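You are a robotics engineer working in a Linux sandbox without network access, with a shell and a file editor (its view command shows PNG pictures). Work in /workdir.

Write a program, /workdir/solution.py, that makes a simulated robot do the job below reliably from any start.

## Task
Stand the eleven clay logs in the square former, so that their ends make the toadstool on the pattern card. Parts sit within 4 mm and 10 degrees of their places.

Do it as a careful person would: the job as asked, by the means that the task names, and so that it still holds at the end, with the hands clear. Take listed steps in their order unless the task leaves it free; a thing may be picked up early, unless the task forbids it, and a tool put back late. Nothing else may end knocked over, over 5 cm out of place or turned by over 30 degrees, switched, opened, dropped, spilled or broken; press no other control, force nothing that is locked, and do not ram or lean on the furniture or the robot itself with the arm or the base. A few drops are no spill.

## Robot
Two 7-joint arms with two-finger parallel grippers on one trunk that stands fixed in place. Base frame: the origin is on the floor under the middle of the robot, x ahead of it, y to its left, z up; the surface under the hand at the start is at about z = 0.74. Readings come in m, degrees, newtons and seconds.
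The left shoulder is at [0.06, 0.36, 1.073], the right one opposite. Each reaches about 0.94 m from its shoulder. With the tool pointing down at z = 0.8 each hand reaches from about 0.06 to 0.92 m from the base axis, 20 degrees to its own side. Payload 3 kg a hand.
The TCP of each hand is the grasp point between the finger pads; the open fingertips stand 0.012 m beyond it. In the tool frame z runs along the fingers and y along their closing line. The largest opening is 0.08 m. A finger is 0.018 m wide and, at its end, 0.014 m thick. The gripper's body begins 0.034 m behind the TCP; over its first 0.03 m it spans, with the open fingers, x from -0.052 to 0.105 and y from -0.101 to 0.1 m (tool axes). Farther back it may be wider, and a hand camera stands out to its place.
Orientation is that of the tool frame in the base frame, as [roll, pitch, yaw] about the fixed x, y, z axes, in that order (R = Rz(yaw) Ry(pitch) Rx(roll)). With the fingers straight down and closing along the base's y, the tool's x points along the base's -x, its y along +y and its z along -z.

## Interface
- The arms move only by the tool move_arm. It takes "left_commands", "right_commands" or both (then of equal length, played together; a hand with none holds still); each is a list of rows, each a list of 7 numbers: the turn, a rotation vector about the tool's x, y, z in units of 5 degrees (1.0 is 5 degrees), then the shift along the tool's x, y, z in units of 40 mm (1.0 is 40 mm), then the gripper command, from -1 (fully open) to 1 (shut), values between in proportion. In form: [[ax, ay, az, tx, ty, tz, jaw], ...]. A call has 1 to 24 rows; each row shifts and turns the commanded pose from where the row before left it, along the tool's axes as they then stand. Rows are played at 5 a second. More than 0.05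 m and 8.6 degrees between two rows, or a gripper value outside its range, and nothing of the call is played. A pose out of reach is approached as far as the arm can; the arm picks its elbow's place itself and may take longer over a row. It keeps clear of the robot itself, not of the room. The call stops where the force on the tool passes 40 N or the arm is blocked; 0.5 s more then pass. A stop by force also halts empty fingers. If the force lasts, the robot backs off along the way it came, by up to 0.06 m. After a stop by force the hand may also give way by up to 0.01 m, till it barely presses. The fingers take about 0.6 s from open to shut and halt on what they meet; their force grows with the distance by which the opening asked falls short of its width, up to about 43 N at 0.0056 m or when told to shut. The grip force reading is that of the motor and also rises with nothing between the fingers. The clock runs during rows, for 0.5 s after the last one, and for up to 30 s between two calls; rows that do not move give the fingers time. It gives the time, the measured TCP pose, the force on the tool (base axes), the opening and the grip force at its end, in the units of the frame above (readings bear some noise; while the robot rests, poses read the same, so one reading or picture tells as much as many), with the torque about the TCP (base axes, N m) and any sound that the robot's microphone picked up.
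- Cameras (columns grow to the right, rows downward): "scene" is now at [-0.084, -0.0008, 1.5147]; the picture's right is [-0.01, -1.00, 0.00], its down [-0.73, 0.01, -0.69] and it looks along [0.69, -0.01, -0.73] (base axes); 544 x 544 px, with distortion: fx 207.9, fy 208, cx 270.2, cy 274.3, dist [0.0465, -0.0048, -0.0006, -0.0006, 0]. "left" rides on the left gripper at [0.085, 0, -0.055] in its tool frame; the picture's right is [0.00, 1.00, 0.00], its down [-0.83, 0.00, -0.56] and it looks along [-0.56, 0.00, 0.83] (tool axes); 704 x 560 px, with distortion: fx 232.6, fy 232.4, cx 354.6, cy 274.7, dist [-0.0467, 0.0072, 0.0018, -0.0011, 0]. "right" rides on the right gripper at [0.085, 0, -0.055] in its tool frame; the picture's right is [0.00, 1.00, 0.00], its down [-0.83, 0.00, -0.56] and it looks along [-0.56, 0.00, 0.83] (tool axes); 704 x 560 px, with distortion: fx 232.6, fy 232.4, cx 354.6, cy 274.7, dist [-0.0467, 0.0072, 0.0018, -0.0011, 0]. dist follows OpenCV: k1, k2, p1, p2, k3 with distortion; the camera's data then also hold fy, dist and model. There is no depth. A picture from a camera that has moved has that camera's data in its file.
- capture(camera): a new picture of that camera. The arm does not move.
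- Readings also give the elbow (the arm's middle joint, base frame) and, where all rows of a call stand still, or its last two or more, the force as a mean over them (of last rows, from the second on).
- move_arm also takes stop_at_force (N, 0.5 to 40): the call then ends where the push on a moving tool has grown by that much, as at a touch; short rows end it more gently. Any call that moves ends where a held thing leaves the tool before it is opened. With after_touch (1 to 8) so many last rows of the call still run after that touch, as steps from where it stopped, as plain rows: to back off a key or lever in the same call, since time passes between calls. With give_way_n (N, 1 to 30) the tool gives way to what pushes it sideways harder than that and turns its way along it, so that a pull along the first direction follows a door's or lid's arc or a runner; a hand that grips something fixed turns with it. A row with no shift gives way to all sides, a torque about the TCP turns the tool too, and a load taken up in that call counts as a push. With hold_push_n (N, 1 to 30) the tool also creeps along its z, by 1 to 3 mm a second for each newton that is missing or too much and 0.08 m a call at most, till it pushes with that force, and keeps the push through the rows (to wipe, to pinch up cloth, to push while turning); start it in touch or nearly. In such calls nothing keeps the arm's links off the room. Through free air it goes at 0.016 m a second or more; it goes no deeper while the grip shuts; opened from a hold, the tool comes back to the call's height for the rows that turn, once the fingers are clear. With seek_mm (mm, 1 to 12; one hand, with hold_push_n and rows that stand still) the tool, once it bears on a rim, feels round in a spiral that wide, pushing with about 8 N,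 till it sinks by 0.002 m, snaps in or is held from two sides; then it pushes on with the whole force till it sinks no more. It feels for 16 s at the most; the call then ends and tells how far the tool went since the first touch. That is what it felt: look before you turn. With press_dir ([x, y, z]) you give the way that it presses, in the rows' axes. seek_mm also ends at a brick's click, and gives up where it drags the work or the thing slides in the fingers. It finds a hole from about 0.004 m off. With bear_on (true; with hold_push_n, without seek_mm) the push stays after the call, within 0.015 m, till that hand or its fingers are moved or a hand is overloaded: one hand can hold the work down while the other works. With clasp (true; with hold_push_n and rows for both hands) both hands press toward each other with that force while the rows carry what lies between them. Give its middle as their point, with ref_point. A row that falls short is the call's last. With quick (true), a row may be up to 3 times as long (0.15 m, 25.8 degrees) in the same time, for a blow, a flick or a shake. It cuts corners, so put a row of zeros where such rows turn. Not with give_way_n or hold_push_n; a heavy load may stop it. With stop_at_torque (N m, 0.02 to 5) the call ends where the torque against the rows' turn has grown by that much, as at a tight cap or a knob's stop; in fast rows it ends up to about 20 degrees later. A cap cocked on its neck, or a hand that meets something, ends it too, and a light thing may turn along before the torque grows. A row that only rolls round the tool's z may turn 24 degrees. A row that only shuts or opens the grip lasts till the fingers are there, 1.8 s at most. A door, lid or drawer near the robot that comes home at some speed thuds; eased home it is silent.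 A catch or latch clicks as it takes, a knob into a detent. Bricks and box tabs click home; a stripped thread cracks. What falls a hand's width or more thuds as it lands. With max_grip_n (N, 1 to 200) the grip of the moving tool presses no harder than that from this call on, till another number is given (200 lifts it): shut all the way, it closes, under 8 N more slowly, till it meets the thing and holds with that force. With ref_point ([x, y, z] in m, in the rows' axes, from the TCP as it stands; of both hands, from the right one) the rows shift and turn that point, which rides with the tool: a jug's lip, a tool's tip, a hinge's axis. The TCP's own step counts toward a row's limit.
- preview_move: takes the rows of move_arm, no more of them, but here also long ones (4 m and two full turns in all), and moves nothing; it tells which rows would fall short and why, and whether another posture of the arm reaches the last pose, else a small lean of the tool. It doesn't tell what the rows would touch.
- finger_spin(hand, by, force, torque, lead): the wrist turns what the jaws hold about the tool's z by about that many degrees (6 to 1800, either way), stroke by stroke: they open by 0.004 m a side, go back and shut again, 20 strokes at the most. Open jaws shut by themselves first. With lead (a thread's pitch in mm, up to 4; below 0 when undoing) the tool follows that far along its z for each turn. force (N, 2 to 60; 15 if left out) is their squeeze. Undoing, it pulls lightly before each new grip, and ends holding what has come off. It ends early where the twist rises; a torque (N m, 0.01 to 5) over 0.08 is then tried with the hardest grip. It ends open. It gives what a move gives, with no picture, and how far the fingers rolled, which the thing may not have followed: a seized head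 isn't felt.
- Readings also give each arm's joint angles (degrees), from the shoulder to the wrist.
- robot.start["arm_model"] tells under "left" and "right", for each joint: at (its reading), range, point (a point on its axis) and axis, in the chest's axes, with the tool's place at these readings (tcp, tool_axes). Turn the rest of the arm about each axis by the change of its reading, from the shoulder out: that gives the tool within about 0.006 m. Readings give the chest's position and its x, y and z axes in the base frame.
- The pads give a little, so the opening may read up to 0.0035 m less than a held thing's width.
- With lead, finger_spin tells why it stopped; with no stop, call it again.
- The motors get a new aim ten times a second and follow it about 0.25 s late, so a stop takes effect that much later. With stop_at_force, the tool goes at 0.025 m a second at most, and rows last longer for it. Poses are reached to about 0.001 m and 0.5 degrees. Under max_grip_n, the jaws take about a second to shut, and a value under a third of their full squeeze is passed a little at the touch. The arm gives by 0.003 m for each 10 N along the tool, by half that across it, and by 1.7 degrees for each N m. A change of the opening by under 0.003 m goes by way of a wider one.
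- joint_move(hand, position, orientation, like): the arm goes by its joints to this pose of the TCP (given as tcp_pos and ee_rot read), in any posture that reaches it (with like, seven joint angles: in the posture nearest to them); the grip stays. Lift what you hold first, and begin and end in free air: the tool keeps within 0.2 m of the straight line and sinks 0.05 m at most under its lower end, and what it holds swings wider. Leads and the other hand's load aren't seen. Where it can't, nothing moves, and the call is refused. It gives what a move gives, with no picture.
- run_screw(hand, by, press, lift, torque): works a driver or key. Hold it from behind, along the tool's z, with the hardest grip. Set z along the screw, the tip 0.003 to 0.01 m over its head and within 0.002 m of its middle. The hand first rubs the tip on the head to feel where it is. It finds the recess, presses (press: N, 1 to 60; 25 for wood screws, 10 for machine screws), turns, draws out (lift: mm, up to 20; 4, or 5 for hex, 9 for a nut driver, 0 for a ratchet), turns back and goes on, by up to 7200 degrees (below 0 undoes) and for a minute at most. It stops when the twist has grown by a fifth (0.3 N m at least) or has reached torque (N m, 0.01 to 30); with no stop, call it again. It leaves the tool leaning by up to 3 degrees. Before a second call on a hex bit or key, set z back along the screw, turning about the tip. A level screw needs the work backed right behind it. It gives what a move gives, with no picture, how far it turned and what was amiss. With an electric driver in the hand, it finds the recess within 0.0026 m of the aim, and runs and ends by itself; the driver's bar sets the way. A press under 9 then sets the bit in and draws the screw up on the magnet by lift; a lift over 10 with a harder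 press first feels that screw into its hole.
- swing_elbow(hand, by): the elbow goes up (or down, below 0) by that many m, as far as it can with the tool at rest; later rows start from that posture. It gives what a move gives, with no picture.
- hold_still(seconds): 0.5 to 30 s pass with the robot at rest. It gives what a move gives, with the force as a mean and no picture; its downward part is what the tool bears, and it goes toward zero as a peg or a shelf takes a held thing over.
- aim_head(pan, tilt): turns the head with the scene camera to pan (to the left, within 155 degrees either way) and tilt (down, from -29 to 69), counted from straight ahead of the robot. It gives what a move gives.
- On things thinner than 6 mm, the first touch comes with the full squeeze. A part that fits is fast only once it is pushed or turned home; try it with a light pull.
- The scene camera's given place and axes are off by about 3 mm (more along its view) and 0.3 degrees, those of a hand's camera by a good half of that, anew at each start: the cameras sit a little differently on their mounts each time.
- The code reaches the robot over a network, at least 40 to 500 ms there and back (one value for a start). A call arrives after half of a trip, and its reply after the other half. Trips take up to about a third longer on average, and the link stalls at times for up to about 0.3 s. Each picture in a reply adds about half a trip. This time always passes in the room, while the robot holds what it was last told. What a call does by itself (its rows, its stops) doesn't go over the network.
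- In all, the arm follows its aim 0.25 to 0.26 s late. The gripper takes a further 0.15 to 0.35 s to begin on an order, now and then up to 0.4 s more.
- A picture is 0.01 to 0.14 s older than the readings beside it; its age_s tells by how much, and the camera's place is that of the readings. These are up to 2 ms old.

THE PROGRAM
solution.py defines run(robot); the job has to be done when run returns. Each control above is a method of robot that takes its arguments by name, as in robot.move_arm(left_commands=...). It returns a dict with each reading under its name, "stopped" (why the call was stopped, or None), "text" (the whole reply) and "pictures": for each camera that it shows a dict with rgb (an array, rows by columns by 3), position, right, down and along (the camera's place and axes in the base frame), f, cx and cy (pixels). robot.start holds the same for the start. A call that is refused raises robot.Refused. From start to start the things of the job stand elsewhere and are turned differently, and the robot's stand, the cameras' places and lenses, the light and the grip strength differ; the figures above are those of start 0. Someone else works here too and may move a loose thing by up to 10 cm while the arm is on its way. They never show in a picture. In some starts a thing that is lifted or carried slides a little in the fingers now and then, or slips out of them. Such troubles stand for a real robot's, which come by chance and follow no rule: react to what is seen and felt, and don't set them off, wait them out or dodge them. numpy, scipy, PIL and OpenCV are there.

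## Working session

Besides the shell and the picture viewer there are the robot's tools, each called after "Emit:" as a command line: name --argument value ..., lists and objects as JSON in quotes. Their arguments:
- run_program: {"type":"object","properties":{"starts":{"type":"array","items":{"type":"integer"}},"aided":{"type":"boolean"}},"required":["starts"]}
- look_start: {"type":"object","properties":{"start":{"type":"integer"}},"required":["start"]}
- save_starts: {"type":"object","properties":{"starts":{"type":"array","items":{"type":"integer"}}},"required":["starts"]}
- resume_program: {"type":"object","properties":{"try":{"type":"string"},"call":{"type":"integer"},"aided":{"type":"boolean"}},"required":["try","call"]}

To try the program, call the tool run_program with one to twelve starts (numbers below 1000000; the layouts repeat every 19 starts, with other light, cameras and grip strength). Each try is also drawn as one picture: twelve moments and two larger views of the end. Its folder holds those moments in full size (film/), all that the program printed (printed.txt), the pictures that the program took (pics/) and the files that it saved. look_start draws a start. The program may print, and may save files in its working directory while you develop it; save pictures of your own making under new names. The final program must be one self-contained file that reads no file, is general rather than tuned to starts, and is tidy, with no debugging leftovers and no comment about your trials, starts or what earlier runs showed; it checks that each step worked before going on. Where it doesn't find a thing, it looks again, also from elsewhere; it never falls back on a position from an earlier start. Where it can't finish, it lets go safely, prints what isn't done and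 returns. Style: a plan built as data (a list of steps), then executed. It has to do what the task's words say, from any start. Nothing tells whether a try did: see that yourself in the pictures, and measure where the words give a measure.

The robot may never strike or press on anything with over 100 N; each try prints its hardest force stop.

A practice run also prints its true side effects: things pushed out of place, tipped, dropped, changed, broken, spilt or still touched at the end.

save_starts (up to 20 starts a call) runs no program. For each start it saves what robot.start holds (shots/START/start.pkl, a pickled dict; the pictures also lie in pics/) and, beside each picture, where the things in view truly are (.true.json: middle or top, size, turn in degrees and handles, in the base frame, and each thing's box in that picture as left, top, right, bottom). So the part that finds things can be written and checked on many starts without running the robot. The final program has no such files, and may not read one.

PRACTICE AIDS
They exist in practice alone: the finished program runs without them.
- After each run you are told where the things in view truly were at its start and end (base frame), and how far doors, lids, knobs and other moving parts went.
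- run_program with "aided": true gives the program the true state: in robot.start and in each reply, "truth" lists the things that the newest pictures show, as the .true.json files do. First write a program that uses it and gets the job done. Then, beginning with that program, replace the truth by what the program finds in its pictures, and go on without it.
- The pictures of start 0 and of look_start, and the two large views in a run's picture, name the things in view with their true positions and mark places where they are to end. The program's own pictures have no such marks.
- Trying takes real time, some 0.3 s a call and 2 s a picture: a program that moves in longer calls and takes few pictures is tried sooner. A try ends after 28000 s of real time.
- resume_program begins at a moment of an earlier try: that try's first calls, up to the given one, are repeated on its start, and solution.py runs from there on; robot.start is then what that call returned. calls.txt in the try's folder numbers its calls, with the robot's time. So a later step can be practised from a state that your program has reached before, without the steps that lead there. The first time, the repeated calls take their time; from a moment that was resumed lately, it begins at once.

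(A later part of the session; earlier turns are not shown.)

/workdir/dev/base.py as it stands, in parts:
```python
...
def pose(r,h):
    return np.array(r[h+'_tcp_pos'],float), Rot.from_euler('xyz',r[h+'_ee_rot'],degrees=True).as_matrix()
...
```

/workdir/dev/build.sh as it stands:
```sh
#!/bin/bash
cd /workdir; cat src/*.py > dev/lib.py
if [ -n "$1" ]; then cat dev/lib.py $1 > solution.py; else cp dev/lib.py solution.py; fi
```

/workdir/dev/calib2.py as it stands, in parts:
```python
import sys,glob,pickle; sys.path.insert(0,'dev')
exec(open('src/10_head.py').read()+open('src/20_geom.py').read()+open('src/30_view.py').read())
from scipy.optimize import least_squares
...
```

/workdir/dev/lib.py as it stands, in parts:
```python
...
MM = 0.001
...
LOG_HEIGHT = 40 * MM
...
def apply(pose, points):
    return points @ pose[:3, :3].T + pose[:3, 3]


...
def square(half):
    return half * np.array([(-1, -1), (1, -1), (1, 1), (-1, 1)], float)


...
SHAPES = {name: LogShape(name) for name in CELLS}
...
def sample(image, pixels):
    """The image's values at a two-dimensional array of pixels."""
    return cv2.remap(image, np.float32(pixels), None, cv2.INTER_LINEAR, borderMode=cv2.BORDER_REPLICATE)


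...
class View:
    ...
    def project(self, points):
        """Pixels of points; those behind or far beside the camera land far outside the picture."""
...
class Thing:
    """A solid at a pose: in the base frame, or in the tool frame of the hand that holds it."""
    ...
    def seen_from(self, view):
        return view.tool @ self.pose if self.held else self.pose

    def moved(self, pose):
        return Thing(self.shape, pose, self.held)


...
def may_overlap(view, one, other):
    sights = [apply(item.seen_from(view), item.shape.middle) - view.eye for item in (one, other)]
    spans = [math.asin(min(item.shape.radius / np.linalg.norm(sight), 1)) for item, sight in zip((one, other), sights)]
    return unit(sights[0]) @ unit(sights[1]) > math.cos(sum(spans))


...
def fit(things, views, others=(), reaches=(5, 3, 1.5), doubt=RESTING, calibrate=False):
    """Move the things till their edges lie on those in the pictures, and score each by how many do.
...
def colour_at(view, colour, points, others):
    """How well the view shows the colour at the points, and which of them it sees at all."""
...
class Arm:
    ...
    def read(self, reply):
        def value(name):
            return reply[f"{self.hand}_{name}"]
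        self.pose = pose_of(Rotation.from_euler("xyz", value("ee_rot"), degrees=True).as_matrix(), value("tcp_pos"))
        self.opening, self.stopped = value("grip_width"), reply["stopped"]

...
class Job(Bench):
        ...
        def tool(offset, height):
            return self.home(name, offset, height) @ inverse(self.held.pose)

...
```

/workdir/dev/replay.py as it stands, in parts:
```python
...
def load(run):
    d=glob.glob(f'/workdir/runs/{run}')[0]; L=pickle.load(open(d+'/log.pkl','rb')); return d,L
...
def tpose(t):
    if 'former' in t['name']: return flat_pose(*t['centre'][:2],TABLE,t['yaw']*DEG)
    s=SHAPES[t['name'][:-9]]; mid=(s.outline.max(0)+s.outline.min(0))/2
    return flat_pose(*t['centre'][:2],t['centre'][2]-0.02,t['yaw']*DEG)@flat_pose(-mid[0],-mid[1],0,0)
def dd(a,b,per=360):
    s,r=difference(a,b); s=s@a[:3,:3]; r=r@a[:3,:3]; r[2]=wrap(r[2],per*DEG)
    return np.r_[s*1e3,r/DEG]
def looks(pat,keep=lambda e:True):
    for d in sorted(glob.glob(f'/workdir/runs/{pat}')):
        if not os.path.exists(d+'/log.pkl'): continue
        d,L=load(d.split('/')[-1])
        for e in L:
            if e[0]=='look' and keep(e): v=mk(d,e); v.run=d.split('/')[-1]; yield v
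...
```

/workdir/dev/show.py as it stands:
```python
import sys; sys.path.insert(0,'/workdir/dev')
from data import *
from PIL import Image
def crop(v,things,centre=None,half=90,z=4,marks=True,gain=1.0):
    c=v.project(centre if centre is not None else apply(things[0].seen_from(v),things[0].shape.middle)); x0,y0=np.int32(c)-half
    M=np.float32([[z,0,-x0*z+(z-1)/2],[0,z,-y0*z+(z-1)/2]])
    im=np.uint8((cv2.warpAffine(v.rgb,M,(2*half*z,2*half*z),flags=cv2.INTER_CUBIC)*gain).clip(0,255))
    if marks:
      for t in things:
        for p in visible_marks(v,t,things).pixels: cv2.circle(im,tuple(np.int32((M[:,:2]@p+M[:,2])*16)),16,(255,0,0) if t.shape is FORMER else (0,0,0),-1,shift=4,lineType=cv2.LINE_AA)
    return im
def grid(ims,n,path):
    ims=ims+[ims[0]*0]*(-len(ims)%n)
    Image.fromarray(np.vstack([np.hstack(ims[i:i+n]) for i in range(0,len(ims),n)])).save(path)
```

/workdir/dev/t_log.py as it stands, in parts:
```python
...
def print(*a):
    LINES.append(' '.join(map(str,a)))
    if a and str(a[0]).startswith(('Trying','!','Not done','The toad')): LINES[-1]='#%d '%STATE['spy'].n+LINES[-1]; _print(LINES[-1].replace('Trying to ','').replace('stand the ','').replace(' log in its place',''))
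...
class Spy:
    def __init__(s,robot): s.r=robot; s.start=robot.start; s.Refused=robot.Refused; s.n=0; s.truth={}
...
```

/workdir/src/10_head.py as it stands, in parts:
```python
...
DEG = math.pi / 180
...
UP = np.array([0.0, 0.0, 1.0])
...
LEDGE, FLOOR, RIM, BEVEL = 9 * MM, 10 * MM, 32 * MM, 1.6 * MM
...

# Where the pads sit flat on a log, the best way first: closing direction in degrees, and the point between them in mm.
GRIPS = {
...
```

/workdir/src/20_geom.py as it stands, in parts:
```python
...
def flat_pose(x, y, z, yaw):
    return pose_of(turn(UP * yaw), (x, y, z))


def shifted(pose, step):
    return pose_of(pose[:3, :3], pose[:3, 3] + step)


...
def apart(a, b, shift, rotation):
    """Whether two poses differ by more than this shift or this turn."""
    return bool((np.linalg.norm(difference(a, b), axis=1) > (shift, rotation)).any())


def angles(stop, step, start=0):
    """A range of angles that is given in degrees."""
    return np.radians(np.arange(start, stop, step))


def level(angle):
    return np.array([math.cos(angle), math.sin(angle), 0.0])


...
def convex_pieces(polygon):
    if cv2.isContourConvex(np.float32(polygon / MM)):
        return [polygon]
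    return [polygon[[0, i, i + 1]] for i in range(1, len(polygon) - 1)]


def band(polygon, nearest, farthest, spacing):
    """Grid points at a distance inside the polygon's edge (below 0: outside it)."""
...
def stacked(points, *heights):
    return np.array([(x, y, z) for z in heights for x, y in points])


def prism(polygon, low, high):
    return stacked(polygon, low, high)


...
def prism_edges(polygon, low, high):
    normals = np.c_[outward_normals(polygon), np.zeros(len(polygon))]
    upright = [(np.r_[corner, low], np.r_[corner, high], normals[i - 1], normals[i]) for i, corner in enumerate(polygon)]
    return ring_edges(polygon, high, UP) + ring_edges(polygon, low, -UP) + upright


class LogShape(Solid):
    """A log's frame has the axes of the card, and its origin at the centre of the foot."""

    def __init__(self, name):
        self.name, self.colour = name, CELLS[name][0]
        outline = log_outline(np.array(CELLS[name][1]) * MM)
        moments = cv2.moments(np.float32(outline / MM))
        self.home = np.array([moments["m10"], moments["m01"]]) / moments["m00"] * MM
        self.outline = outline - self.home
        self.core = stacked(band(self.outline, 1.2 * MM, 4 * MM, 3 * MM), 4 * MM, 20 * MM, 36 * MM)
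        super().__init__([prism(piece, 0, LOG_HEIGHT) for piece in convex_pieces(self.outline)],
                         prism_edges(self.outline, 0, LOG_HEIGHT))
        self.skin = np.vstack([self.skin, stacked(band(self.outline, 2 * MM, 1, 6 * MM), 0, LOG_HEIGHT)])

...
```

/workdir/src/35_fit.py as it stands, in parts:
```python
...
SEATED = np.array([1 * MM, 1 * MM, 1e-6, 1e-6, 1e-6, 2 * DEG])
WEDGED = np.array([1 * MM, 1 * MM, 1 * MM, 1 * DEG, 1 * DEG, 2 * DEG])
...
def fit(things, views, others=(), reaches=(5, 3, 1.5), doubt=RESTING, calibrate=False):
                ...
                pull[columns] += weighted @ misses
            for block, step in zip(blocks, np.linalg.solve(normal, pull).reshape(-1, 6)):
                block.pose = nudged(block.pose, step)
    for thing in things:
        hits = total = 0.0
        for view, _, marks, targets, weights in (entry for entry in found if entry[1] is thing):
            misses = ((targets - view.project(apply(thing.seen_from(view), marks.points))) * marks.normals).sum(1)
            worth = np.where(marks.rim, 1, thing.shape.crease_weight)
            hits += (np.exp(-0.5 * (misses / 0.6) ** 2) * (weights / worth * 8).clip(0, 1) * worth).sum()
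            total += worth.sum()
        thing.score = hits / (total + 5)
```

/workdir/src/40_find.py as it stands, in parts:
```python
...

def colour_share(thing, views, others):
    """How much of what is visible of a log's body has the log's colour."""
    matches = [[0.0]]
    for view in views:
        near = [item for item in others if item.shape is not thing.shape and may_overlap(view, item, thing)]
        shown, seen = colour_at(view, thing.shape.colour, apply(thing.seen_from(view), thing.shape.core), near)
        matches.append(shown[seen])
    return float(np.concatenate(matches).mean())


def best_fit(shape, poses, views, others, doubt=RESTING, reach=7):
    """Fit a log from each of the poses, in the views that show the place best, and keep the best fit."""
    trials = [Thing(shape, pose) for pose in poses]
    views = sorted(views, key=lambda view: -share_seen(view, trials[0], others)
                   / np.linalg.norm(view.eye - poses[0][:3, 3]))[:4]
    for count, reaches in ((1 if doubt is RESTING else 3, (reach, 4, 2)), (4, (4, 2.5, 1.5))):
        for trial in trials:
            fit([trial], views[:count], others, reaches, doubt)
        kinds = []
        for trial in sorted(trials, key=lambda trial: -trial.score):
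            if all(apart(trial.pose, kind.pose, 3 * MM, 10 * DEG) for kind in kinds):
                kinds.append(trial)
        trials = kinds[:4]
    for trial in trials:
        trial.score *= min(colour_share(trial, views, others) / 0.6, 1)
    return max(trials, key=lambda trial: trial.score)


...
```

View /workdir/v/a.png

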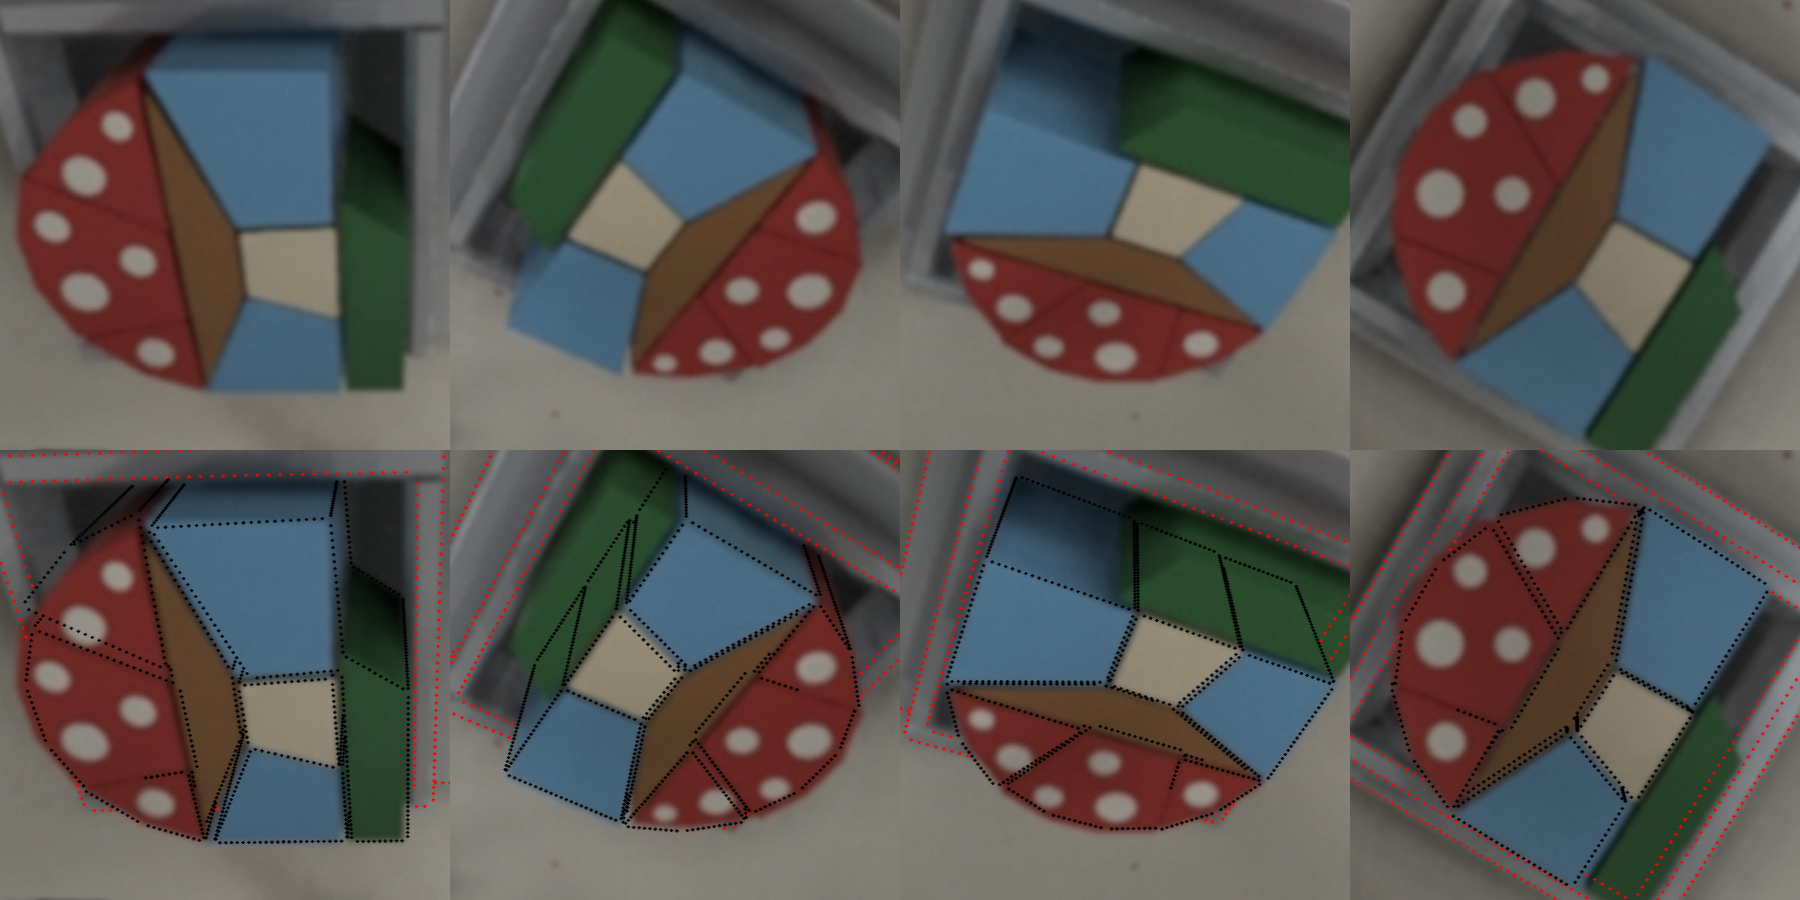

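```bash
cd /workdir && export OMP_NUM_THREADS=1 && cat > dev/e19.py <<'E'
import sys; sys.path.insert(0,'/workdir/dev')
from replay import *
from collections import defaultdict
S=8; acc=defaultdict(list)
gx,gy=np.meshgrid(np.arange(-38,38,1/S),np.arange(38,4,-1/S)); P=np.dstack([gx*MM,gy*MM,gx*0+LOG_HEIGHT])
for v in looks('01[2348]*',lambda e:e[9] and 'red' in e[9][0] or e[11]=='pick'):
    if v.held: continue
    for n in ('large red','small red','medium red'):
        if n in v.logs and np.linalg.norm(v.logs[n].pose[:2,3]-v.tool[:2,3])<0.03 and v.logs[n].pose[2,3]<0.745:
            t=Thing(SHAPES[n],v.logs[n].pose); fit([t],[v],v.things,(7,4,2.5,1.5))
            if t.score<0.75: continue
            px=v.project(apply(t.pose,P-np.r_[SHAPES[n].home,0])); im=np.float32(sample(v.rgb,px))
            m=np.zeros(gx.shape,np.uint8); cv2.fillPoly(m,[np.int32(((SHAPES[n].outline+SHAPES[n].home)/MM*(1,-1)+38)*S)],1)
            g=im[...,1]; lo,hi=np.percentile(g[m>0],[30,98]); acc[n].append(((g-lo)/(hi-lo)).clip(0,1)*cv2.erode(m,np.ones((9,9))))
tot=0
for n,a in acc.items():
    print(n,len(a)); A=np.mean(a,0); tot=tot+A
    lab,k=ndimage.label(A>0.5)
    for i in range(1,k+1):
        m=lab==i
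        if m.sum()>200:
            big=cv2.dilate(np.uint8(m),np.ones((17,17)))>0
            C=np.array([[(q*big*gx).sum()/(q*big).sum(),(q*big*gy).sum()/(q*big).sum()] for q in a])
            print('  %.2f %.2f r %.2f'%(gx[m].mean(),gy[m].mean(),math.sqrt(m.sum()/math.pi)/S),'std',C.std(0))
Image.fromarray(np.uint8(tot.clip(0,1)*255)).save('v/a.png')
E
python dev/e19.py; python - <<'E'
import sys; sys.path.insert(0,'/workdir/dev')
from replay import *
print(Counter(e[11] for d in glob.glob('/workdir/runs/01[2348]*') for e in load(d.split('/')[-1])[1] if e[0]=='look'))
E
```

```text
large red 17
  8.12 28.09 r 3.04 std [0.19 0.07]
  -6.93 26.11 r 4.41 std [0.24 0.08]
  0.06 14.04 r 3.22 std [0.23 0.07]
small red 25
  -23.29 15.62 r 3.66 std [0.19 0.14]
medium red 16
  18.94 20.13 r 3.67 std [0.18 0.11]
  27.99 12.06 r 2.44 std [0.18 0.1 ]Traceback (most recent call last):
  File "<stdin>", line 3, in <module>
    self.update(iterable, **kwds)
    ~~~~~~~~~~~^^^^^^^^^^^^^^^^^^
    _count_elements(self, iterable)
    ~~~~~~~~~~~~~~~^^^^^^^^^^^^^^^^
  File "<stdin>", line 3, in <genexpr>
  File "/workdir/dev/replay.py", line 6, in load
    d=glob.glob(f'/workdir/runs/{run}')[0]; L=pickle.load(open(d+'/log.pkl','rb')); return d,L
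                                                          ~~~~^^^^^^^^^^^^^^^^^^^
FileNotFoundError: [Errno 2] No such file or directory: '/workdir/runs/013_start50/log.pkl'
```

```bash
cd /workdir && export OMP_NUM_THREADS=1 && python - <<'E'
p='src/10_head.py'; s=open(p).read()
s=s.replace('''# Where the pads sit flat''','''# The white spots on the cap: middle and radius in mm.
SPOTS = {
    "large red": [(8, 28, 3), (-7, 26, 4.4), (0, 14, 3.2)],
    "small red": [(-23.2, 15.6, 3.6)],
    "medium red": [(19, 20, 3.6), (28, 12, 2.4)],
}

# Where the pads sit flat''')
open(p,'w').write(s)
p='src/20_geom.py'; s=open(p).read()
s=s.replace('''class LogShape(Solid):''','''def spot_edges(middle, radius):
    ends = [[middle + level(angle) * radius + level(angle + math.pi / 2) * side * 1.3 * MM for side in (-1, 1)]
            for angle in angles(360, 24)]
    return [(a, b, UP, np.zeros(3)) for a, b in ends]


class LogShape(Solid):''')
s=s.replace('''        super().__init__([prism(piece, 0, LOG_HEIGHT) for piece in convex_pieces(self.outline)],
                         prism_edges(self.outline, 0, LOG_HEIGHT))
''','''        self.top = stacked(band(self.outline, 1.2 * MM, 4 * MM, 1.5 * MM), LOG_HEIGHT)
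        edges = prism_edges(self.outline, 0, LOG_HEIGHT)
        for x, y, radius in np.reshape(SPOTS.get(name, []), (-1, 3)) * MM:
            edges += spot_edges(np.r_[(x, y) - self.home, LOG_HEIGHT], radius)
        super().__init__([prism(piece, 0, LOG_HEIGHT) for piece in convex_pieces(self.outline)], edges)
''')
open(p,'w').write(s)
E
dev/build.sh dev/t_log.py; cat > dev/e20.py <<'E'
import sys; sys.path.insert(0,'/workdir/dev')
from replay import *
from collections import defaultdict
def top_share(log,views,others):
    m=[]
    for v in views:
        near=[o for o in others if o.shape is not log.shape and may_overlap(v,o,log)]
        s,seen=colour_at(v,log.shape.colour,apply(log.pose,log.shape.top),near); m.append(s[seen])
    m=np.concatenate(m); return (m.mean() if len(m) else np.nan),len(m)/len(log.shape.top)
if __name__=='__main__':
  R=defaultdict(list); low=[]
  for v in looks(sys.argv[1],lambda e:e[8] is not None and np.linalg.norm(e[3][:2,3]-e[8][:2,3])<0.12):
    inside={n:tpose(t) for n,t in v.truth.items() if n in SHAPES and abs(t['centre'][2]-0.77)<0.0015 and t['tilt']<3}
    home=lambda n:v.former.pose@flat_pose(*SHAPES[n].home,FLOOR,0)
    if any(apart(home(n),p,6*MM,15*DEG) for n,p in inside.items()): continue
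    logs={n:Thing(SHAPES[n],home(n)) for n in inside}; others=[v.former,*logs.values()]+[v.held]*bool(v.held)
    for n in SHAPES:
        if v.held and v.held.shape.name==n: continue
        if n in inside:
            a,k=top_share(logs[n],[v],others)
            if k<0.5: continue
            R[n,'home'].append(a); R[n,'true'].append(top_share(Thing(SHAPES[n],inside[n]),[v],others)[0])
            if a<0.5: low.append((v.run,v.n,n,round(float(a),2)))
            R[n,'off6'].append(top_share(Thing(SHAPES[n],shifted(inside[n],level(np.random.uniform(0,7))*6*MM)),[v],[v.former]+[v.held]*bool(v.held))[0])
        else:
            a,k=top_share(Thing(SHAPES[n],home(n)),[v],others)
            if k>0.5: R[n,'absent'].append(a)
  for n in SHAPES:
    print('%12s'%n,*['%s %s'%(k,np.nanpercentile(R[n,k],q).round(2)) for k,q in (('home',[0,1,5,50]),('true',[0,1,5,50]),('off6',[5,50,95]),('absent',[50,95,100])) if R[n,k]],len(R[n,'home']))
  print(low[:60])
E
python dev/e20.py '01[23]*' > /tmp/o0 & python dev/e20.py '01[48]*' > /tmp/o1; wait; cat /tmp/o0 /tmp/o1
```

```text
      yellow home [0.71 0.71 0.74 0.87] true [0.9  0.9  0.92 1.  ] off6 [0.32 0.5  1.  ] absent [0. 0. 0.] 31
 curved blue home [0.92 0.93 0.94 0.99] true [0.92 0.93 0.94 0.99] off6 [0.38 0.54 0.85] absent [0. 0. 0.] 8
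   large red home [0.82 0.9  0.96 1.  ] true [0.94 0.96 0.98 1.  ] off6 [0.57 0.8  1.  ] absent [0. 0. 0.] 214
   small red home [0.7  0.8  0.83 1.  ] true [0.81 0.85 0.93 1.  ] off6 [0.42 0.73 1.  ] absent [0. 1. 1.] 172
  medium red home [0.63 0.71 0.83 1.  ] true [0.6  0.75 0.89 1.  ] off6 [0.48 0.67 1.  ] absent [0. 1. 1.] 158
       brown home [0.31 0.45 0.6  0.94] true [0.33 0.49 0.66 0.98] off6 [0.23 0.44 0.88] absent [0. 0. 0.] 258
  small blue home [0.73 0.74 0.82 0.96] true [0.78 0.79 0.87 0.98] off6 [0.43 0.59 0.89] absent [0. 0. 0.] 130
       cream home [0.3  0.4  0.58 0.97] true [0.29 0.46 0.63 0.98] off6 [0.35 0.55 0.9 ] absent [0. 0. 0.] 200
  large blue home [0.73 0.75 0.83 0.97] true [0.72 0.74 0.87 0.98] off6 [0.42 0.6  0.95] absent [0. 0. 0.] 96
  dark green home [0.48 0.49 0.57 0.9 ] true [0.55 0.56 0.61 0.98] off6 [0.39 0.49 0.87] absent [0. 0. 0.] 78
 light green home [0.57 0.58 0.64 0.89] true [0.53 0.6  0.69 0.99] off6 [0.41 0.48 0.83] absent [0. 0. 0.] 57
[('012_start38', 61, 'brown', 0.42), ('012_start41', 124, 'cream', 0.39), ('012_start43', 185, 'brown', 0.47), ('012_start43', 187, 'brown', 0.36), ('012_start43', 196, 'cream', 0.44), ('012_start43', 205, 'brown', 0.31), ('013_start47', 205, 'cream', 0.4), ('013_start52', 137, 'cream', 0.3), ('013_start55', 192, 'brown', 0.5), ('013_start55', 192, 'dark green', 0.48), ('013_start55', 196, 'brown', 0.5), ('013_start55', 196, 'dark green', 0.49), ('013_start55', 198, 'dark green', 0.5)]
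      yellow home [0.59 0.6  0.61 0.99] true [0.93 0.93 0.93 1.  ] off6 [0.33 0.47 0.72] absent [0. 0. 0.] 15
 curved blue home [0.97 0.97 0.97 0.99] true [0.97 0.97 0.97 0.99] off6 [0.37 0.78 0.97] absent [0. 0. 0.] 4
   large red home [0.73 0.78 0.95 1.  ] true [0.94 0.95 0.99 1.  ] off6 [0.57 0.79 1.  ] absent [0. 0. 0.] 193
   small red home [0.67 0.74 0.93 1.  ] true [0.81 0.88 0.99 1.  ] off6 [0.45 0.73 1.  ] absent [0.01 1.   1.  ] 141
  medium red home [0.73 0.77 0.89 1.  ] true [0.72 0.77 0.9  1.  ] off6 [0.48 0.72 1.  ] absent [0. 1. 1.] 124
       brown home [0.18 0.38 0.61 0.97] true [0.16 0.42 0.67 0.98] off6 [0.25 0.47 0.92] absent [0.49 0.93 0.98] 221
  small blue home [0.78 0.79 0.83 0.97] true [0.82 0.82 0.87 0.98] off6 [0.43 0.6  0.9 ] absent [0.   0.   0.17] 101
       cream home [0.18 0.42 0.71 0.97] true [0.18 0.44 0.71 0.97] off6 [0.35 0.54 0.89] absent [0.   0.05 0.73] 166
  large blue home [0.71 0.76 0.89 0.98] true [0.78 0.79 0.87 0.98] off6 [0.49 0.62 0.86] absent [0.   0.   0.01] 76
  dark green home [0.32 0.43 0.69 0.92] true [0.35 0.44 0.64 0.97] off6 [0.38 0.49 0.93] absent [0. 0. 0.] 72
 light green home [0.75 0.75 0.76 0.97] true [0.79 0.79 0.81 0.99] off6 [0.34 0.49 0.79] absent [0. 0. 0.] 30
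[('014_start46', 46, 'brown', 0.34), ('014_start46', 61, 'brown', 0.43), ('014_start48', 84, 'brown', 0.18), ('014_start49', 115, 'cream', 0.48), ('014_start49', 117, 'cream', 0.18), ('014_start49', 133, 'cream', 0.41), ('014_start50', 133, 'cream', 0.43), ('014_start50', 183, 'dark green', 0.48), ('014_start50', 185, 'brown', 0.37), ('014_start50', 185, 'dark green', 0.32), ('018_start44', 300, 'cream', 0.46)]
```

```bash
cd /workdir && export OMP_NUM_THREADS=1 && cat dev/e14.py; python - <<'E'
import sys; sys.path.insert(0,'/workdir/dev')
from replay import *
print(Counter(e[11] for d in glob.glob('/workdir/runs/01[2348]*/log.pkl') for e in load(d.split('/')[-2])[1] if e[0]=='look'))
print([(e[1],e[11]) for e in load('013_start55')[1] if e[0]=='look'][-12:])
E
```

```text
import pickle,numpy as np
np.set_printoptions(precision=2,suppress=True,linewidth=200)
R=pickle.load(open('/tmp/r1.pkl','rb'))+pickle.load(open('/tmp/r2.pkl','rb'))
def rep(t,S):
    if not S: return
    A=np.array([r[6:] for r in S]); q=lambda c,p:np.percentile(A[:,c],p)
    print('%28s n=%4d'%(t,len(S)),'score',q(2,[0,2,10,50]),'err',q(3,[50,90,98,100]),'| multi',q(4,[0,2,10]),q(5,[50,90,98,100]),'col',q(6,[0,2,10]))
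for lo,hi in ((0.05,0.2),(0.2,0.3),(0.3,0.45),(0.45,1)):
    for dl,dh in ((0,0.2),(0.2,0.3)):
        rep(f'table {lo}-{hi} d<{dh}',[r for r in R if r[3]!='former' and not r[4] and lo<=r[7]<hi and dl<r[6]<=dh])
for lo,hi in ((0.05,0.2),(0.2,0.3),(0.3,0.45),(0.45,1)):
    rep(f'in {lo}-{hi} let_go',[r for r in R if r[4] and lo<=r[7]<hi and r[2]=='let_go' and r[6]<0.2])
    rep(f'in {lo}-{hi} other',[r for r in R if r[4] and lo<=r[7]<hi and r[2]!='let_go' and r[6]<0.2])
rep('newest',[r for r in R if r[4] and r[5] and r[2]=='let_go'])
for lo,hi in ((0.05,0.2),(0.2,0.3),(0.3,0.45),(0.45,1)):
    for dl,dh in ((0,0.2),(0.2,0.3)):
        rep(f'former {lo}-{hi} d<{dh}',[r for r in R if r[3]=='former' and lo<=r[7]<hi and dl<r[6]<=dh])
print([(r[0][4:],r[1],r[3],round(r[7],2),round(r[10],2),round(r[11],1),round(r[12],2)) for r in R if r[4] and r[5] and r[2]=='let_go' and (r[11]>1.8 or r[10]<0.55)])
Counter({'look': 324, 'pick': 180, 'let_go': 174, 'look_around': 144, 'look_at': 52, 'put_down': 14, 'run': 2})
[(176, 'pick'), (181, 'look'), (183, 'look'), (190, 'let_go'), (192, 'pick'), (196, 'look'), (198, 'look'), (207, 'let_go'), (209, 'pick'), (214, 'look'), (216, 'look'), (225, 'let_go')]
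```

```bash
cd /workdir && export OMP_NUM_THREADS=1 && python - <<'E'
p='src/35_fit.py'; s=open(p).read()
s=s.replace("(misses / 0.6) ** 2","(misses / (0.4 * reaches[-1])) ** 2")
open(p,'w').write(s)
p='src/40_find.py'; s=open(p).read()
s=s.replace('''def colour_share(thing, views, others):
    """How much of what is visible of a log's body has the log's colour."""''','''def colour_share(thing, points, views, others):
    """Of these points of a log, how many of the visible ones show the log's colour."""''')
s=s.replace("apply(thing.seen_from(view), thing.shape.core), near)","apply(thing.seen_from(view), points), near)")
s=s.replace("colour_share(trial, views, others) / 0.6","colour_share(trial, shape.core, views, others) / 0.6")
open(p,'w').write(s)
E
dev/build.sh dev/t_log.py; cat > dev/e21.py <<'E'
import sys; sys.path.insert(0,'/workdir/dev')
from replay import *
def trials(log,views,others,reaches):
    steps=[np.zeros(3),*stacked(square(2.2*MM),0),*(UP*r*MM for r in (-8,-4,4,8,13,22) if len(views)>1)]
    T=[log.moved(shifted(log.pose,s)) for s in steps]
    for t in T:
        fit([t],views,others,reaches,SEATED if len(views)==1 else WEDGED); t.top=colour_share(t,t.shape.top,views,others)
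    return T
R=[]
if sys.argv[1]=='multi':
    V=list(looks(sys.argv[2],lambda e:e[11]=='look_at'))
    for k in range(0,min(len(V),20),4):
        vs=V[k:k+4]; v=vs[0]; T={}
        for q in vs: T.update(q.truth)
        home=lambda n:v.former.pose@flat_pose(*SHAPES[n].home,FLOOR,0)
        logs={n:Thing(SHAPES[n],home(n)) for n,t in T.items() if n in SHAPES and abs(t['centre'][2]-0.77)<0.0015}
        for n,l in logs.items():
            tr=trials(l,vs,[v.former,*logs.values()],(4,2.5)); o=max(tr[1:],key=lambda t:t.score)
            far=[t for t in tr if np.linalg.norm(dd(tpose(T[n]),t.pose)[:3])>3]
            print(v.n,'%12s %.2f top %.2f'%(n,tr[0].score,tr[0].top),dd(tpose(T[n]),tr[0].pose),'| best %.2f'%o.score,'far best %.2f'%max([t.score for t in far]+[0]))
else:
    for v in looks(sys.argv[2],lambda e:e[11]=='let_go'):
        home=lambda n:v.former.pose@flat_pose(*SHAPES[n].home,FLOOR,0)
        n=min(v.logs,key=lambda n:np.linalg.norm(apply(v.logs[n].pose,np.zeros(3))[:2]-v.tool[:2,3])-1*(n==list(v.logs)[-1]))
        if v.logs[n].pose[2,3]<0.745 or n not in v.truth: continue
        tr=trials(Thing(SHAPES[n],home(n)),[v],v.things,(4,2.5)); o=max(tr[1:],key=lambda t:t.score); tp=tpose(v.truth[n])
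        e=lambda t:np.linalg.norm(dd(tp,t.pose)[:3])
        R.append((v.run,v.n,n,tr[0].score,tr[0].top,e(tr[0]),o.score,e(o),np.linalg.norm(dd(home(n),tp)[:3]),np.linalg.norm(dd(home(n),tr[0].pose)[:3]),v.truth[n]['tilt']))
    A=np.array([r[3:] for r in R]); print(len(A),'score',np.percentile(A[:,0],[0,2,10,50]),'err',np.percentile(A[:,2],[50,90,98,100]),'other err',np.percentile(A[:,4],[50,90,98,100]))
    for r in R:
        if r[3]<0.65 or r[5]>1.6 or r[6]>r[3]+0.04 or r[8]>2.2 or r[4]<0.6: print(*r[:3],np.array(r[3:]))
E
python dev/e21.py multi 018_start44 > /tmp/o0 & python dev/e21.py single '01[2348]*' > /tmp/o1; wait; cat /tmp/o0 /tmp/o1
```

```text
106        cream 0.78 top 0.94 [-0.57  0.22  1.26  0.34  0.15  0.03] | best 0.80 far best 0.63
106        brown 0.68 top 0.94 [-0.76 -0.22  0.84  0.07  0.11 -0.4 ] | best 0.69 far best 0.52
106    small red 0.70 top 1.00 [-0.42  0.32  0.68  0.79 -0.    0.19] | best 0.66 far best 0.53
106    large red 0.76 top 1.00 [-0.17 -0.31  0.82  0.24 -0.08  0.95] | best 0.72 far best 0.47
106   medium red 0.78 top 0.98 [-0.66 -0.54  1.07  0.07  0.24  0.66] | best 0.76 far best 0.51
186   dark green 0.57 top 0.92 [-0.95 -0.63 -0.09 -0.03  0.41 -2.1 ] | best 0.55 far best 0.41
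186   small blue 0.78 top 0.96 [-0.43  0.18  1.23  0.24  0.4   0.19] | best 0.78 far best 0.39
186        cream 0.76 top 0.94 [-1.25 -0.51  1.16  0.13  0.78 -0.34] | best 0.77 far best 0.56
186   large blue 0.78 top 0.97 [-0.06  0.4   0.67  0.01 -0.26  0.68] | best 0.77 far best 0.52
186        brown 0.64 top 0.92 [ 0.2  -0.12  0.89 -0.49 -0.44 -0.41] | best 0.64 far best 0.39
186    small red 0.69 top 1.00 [-0.76 -0.61  0.93 -0.14  0.29  1.06] | best 0.73 far best 0.43
186    large red 0.73 top 1.00 [ 0.1  -0.56  0.95  0.05 -0.47  0.79] | best 0.77 far best 0.44
186   medium red 0.78 top 0.98 [-0.07 -0.84  0.97 -0.16 -0.46  0.31] | best 0.73 far best 0.47
195   dark green 0.65 top 0.90 [-0.16  0.35  1.15 -0.41 -0.   -0.07] | best 0.66 far best 0.46
195   small blue 0.85 top 0.97 [ 0.    0.49  1.09  0.78 -0.28  0.06] | best 0.84 far best 0.49
195        cream 0.86 top 0.97 [-0.46 -0.22  0.96  0.37 -0.22  0.17] | best 0.85 far best 0.41
195   large blue 0.82 top 0.98 [-0.08  0.53  0.83  0.6  -0.16  0.47] | best 0.82 far best 0.53
195        brown 0.77 top 0.94 [-0.11 -0.1   1.19  0.08 -0.53 -1.04] | best 0.81 far best 0.42
195    small red 0.75 top 1.00 [-0.09 -0.09  0.6  -0.12 -0.19 -0.03] | best 0.68 far best 0.44
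195    large red 0.79 top 0.99 [ 0.32 -0.42  0.56 -0.44 -0.27  0.35] | best 0.74 far best 0.43
195   medium red 0.77 top 0.97 [ 0.47 -0.21  0.61  0.07 -0.92 -0.72] | best 0.77 far best 0.47
204   dark green 0.67 top 0.88 [-0.61 -0.15  1.42 -1.48  0.34 -0.11] | best 0.60 far best 0.47
204   small blue 0.83 top 0.97 [-0.29  0.49  1.02  0.19  0.22  0.17] | best 0.83 far best 0.42
204        cream 0.73 top 0.95 [-0.92 -0.07  0.92  0.18  0.34 -0.11] | best 0.79 far best 0.59
204   large blue 0.76 top 0.97 [ 0.16  0.43  0.83  0.16 -0.45  0.93] | best 0.77 far best 0.61
204        brown 0.65 top 0.94 [-0.82  0.17  1.03 -0.17 -0.15 -0.2 ] | best 0.65 far best 0.40
204    small red 0.73 top 1.00 [-0.27  0.05  0.74  0.33 -0.2   0.49] | best 0.72 far best 0.46
204    large red 0.79 top 1.00 [-0.09 -0.5   0.85 -0.1  -0.12  0.72] | best 0.77 far best 0.44
204   medium red 0.80 top 0.98 [ 0.38 -0.51  0.69  0.23 -0.76  0.31] | best 0.75 far best 0.48
213   dark green 0.54 top 0.94 [-1.23 -0.05  0.36 -0.02  0.82 -1.74] | best 0.58 far best 0.47
213   small blue 0.82 top 0.96 [-0.36  0.75  1.24  0.31  0.37  0.49] | best 0.78 far best 0.41
213        cream 0.78 top 0.96 [-1.62  0.21  1.08  0.07  1.41 -0.44] | best 0.77 far best 0.56
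213   large blue 0.77 top 0.97 [-0.02  0.7   0.95 -0.06 -0.34  0.73] | best 0.77 far best 0.60
213        brown 0.68 top 0.94 [-0.32  0.25  1.24 -0.42 -0.43 -0.45] | best 0.66 far best 0.40
213    small red 0.68 top 1.00 [-0.52  0.13  1.02  0.19  0.17  0.39] | best 0.69 far best 0.51
213    large red 0.75 top 1.00 [-0.2   0.03  0.91  0.32  0.14  0.65] | best 0.74 far best 0.45
213   medium red 0.78 top 0.98 [ 0.34 -0.38  0.79  0.15 -0.74 -0.05] | best 0.77 far best 0.48
160 score [0.29 0.4  0.7  0.86] err [ 0.54  1.2   3.13 21.25] other err [ 0.59  1.31  2.48 20.11]
012_start38 53 large red [0.29 0.87 3.15 0.89 1.04 3.14 0.01 0.  ]
012_start38 163 dark green [0.76 0.97 0.68 0.83 0.87 0.81 1.39 0.  ]
012_start40 130 small blue [0.79 0.96 1.06 0.91 0.76 1.19 0.2  0.  ]
012_start40 146 large blue [0.71 0.98 2.23 0.9  0.68 2.18 1.3  0.  ]
012_start40 163 dark green [0.79 0.96 0.9  0.79 0.9  2.42 1.63 0.  ]
012_start40 181 light green [0.72 0.98 2.67 0.7  1.86 2.65 1.16 0.  ]
012_start40 199 yellow [0.81 0.98 0.18 0.86 0.31 2.15 2.32 0.  ]
012_start41 191 light green [0.88 0.98 0.43 0.88 0.17 2.76 2.34 0.  ]
012_start42 92 small red [0.62 0.92 1.59 0.86 0.62 1.55 0.91 0.  ]
012_start42 129 small blue [0.64 0.83 2.24 0.88 0.35 1.68 0.87 0.  ]
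012_start42 169 dark green [0.69 0.96 2.85 0.75 0.26 2.63 0.88 0.  ]
012_start42 209 yellow [0.82 0.98 1.27 0.84 1.31 3.24 2.27 0.  ]
012_start43 85 cream [0.83 0.98 0.35 0.9  0.26 0.13 0.32 0.  ]
013_start47 179 dark green [0.6  0.85 3.3  0.63 1.46 4.14 1.23 0.  ]
013_start47 196 light green [0.61 0.98 1.37 0.7  2.68 2.39 1.26 0.  ]
013_start47 216 yellow [0.85 0.98 1.01 0.82 0.86 2.66 1.66 0.  ]
013_start52 182 light green [0.66 0.98 0.39 0.66 0.45 2.25 2.38 0.  ]
013_start55 130 small blue [0.76 0.99 0.7  0.77 0.52 2.21 1.78 0.  ]
013_start55 172 dark green [0.55 0.99 0.13 0.64 0.35 1.38 1.32 0.  ]
014_start44 152 dark green [0.41 0.84 1.19 0.75 0.77 0.54 0.72 0.  ]
014_start46 71 cream [ 0.39  0.83 21.25  0.49 20.11 20.61  1.11 55.  ]
014_start48 54 large red [0.41 0.99 5.2  0.91 0.49 4.15 1.11 0.  ]
014_start49 124 small blue [0.76 0.83 1.06 0.8  0.85 1.27 0.22 0.  ]
014_start50 87 small red [0.36 0.98 3.03 0.72 0.54 3.48 0.46 0.  ]
014_start50 194 yellow [0.83 0.96 0.48 0.84 0.48 2.88 2.42 0.  ]
018_start44 70 cream [0.71 0.98 0.51 0.77 1.69 0.39 0.37 0.  ]
018_start44 184 dark green [0.4  0.97 0.89 0.44 0.41 1.31 0.52 0.  ]
```

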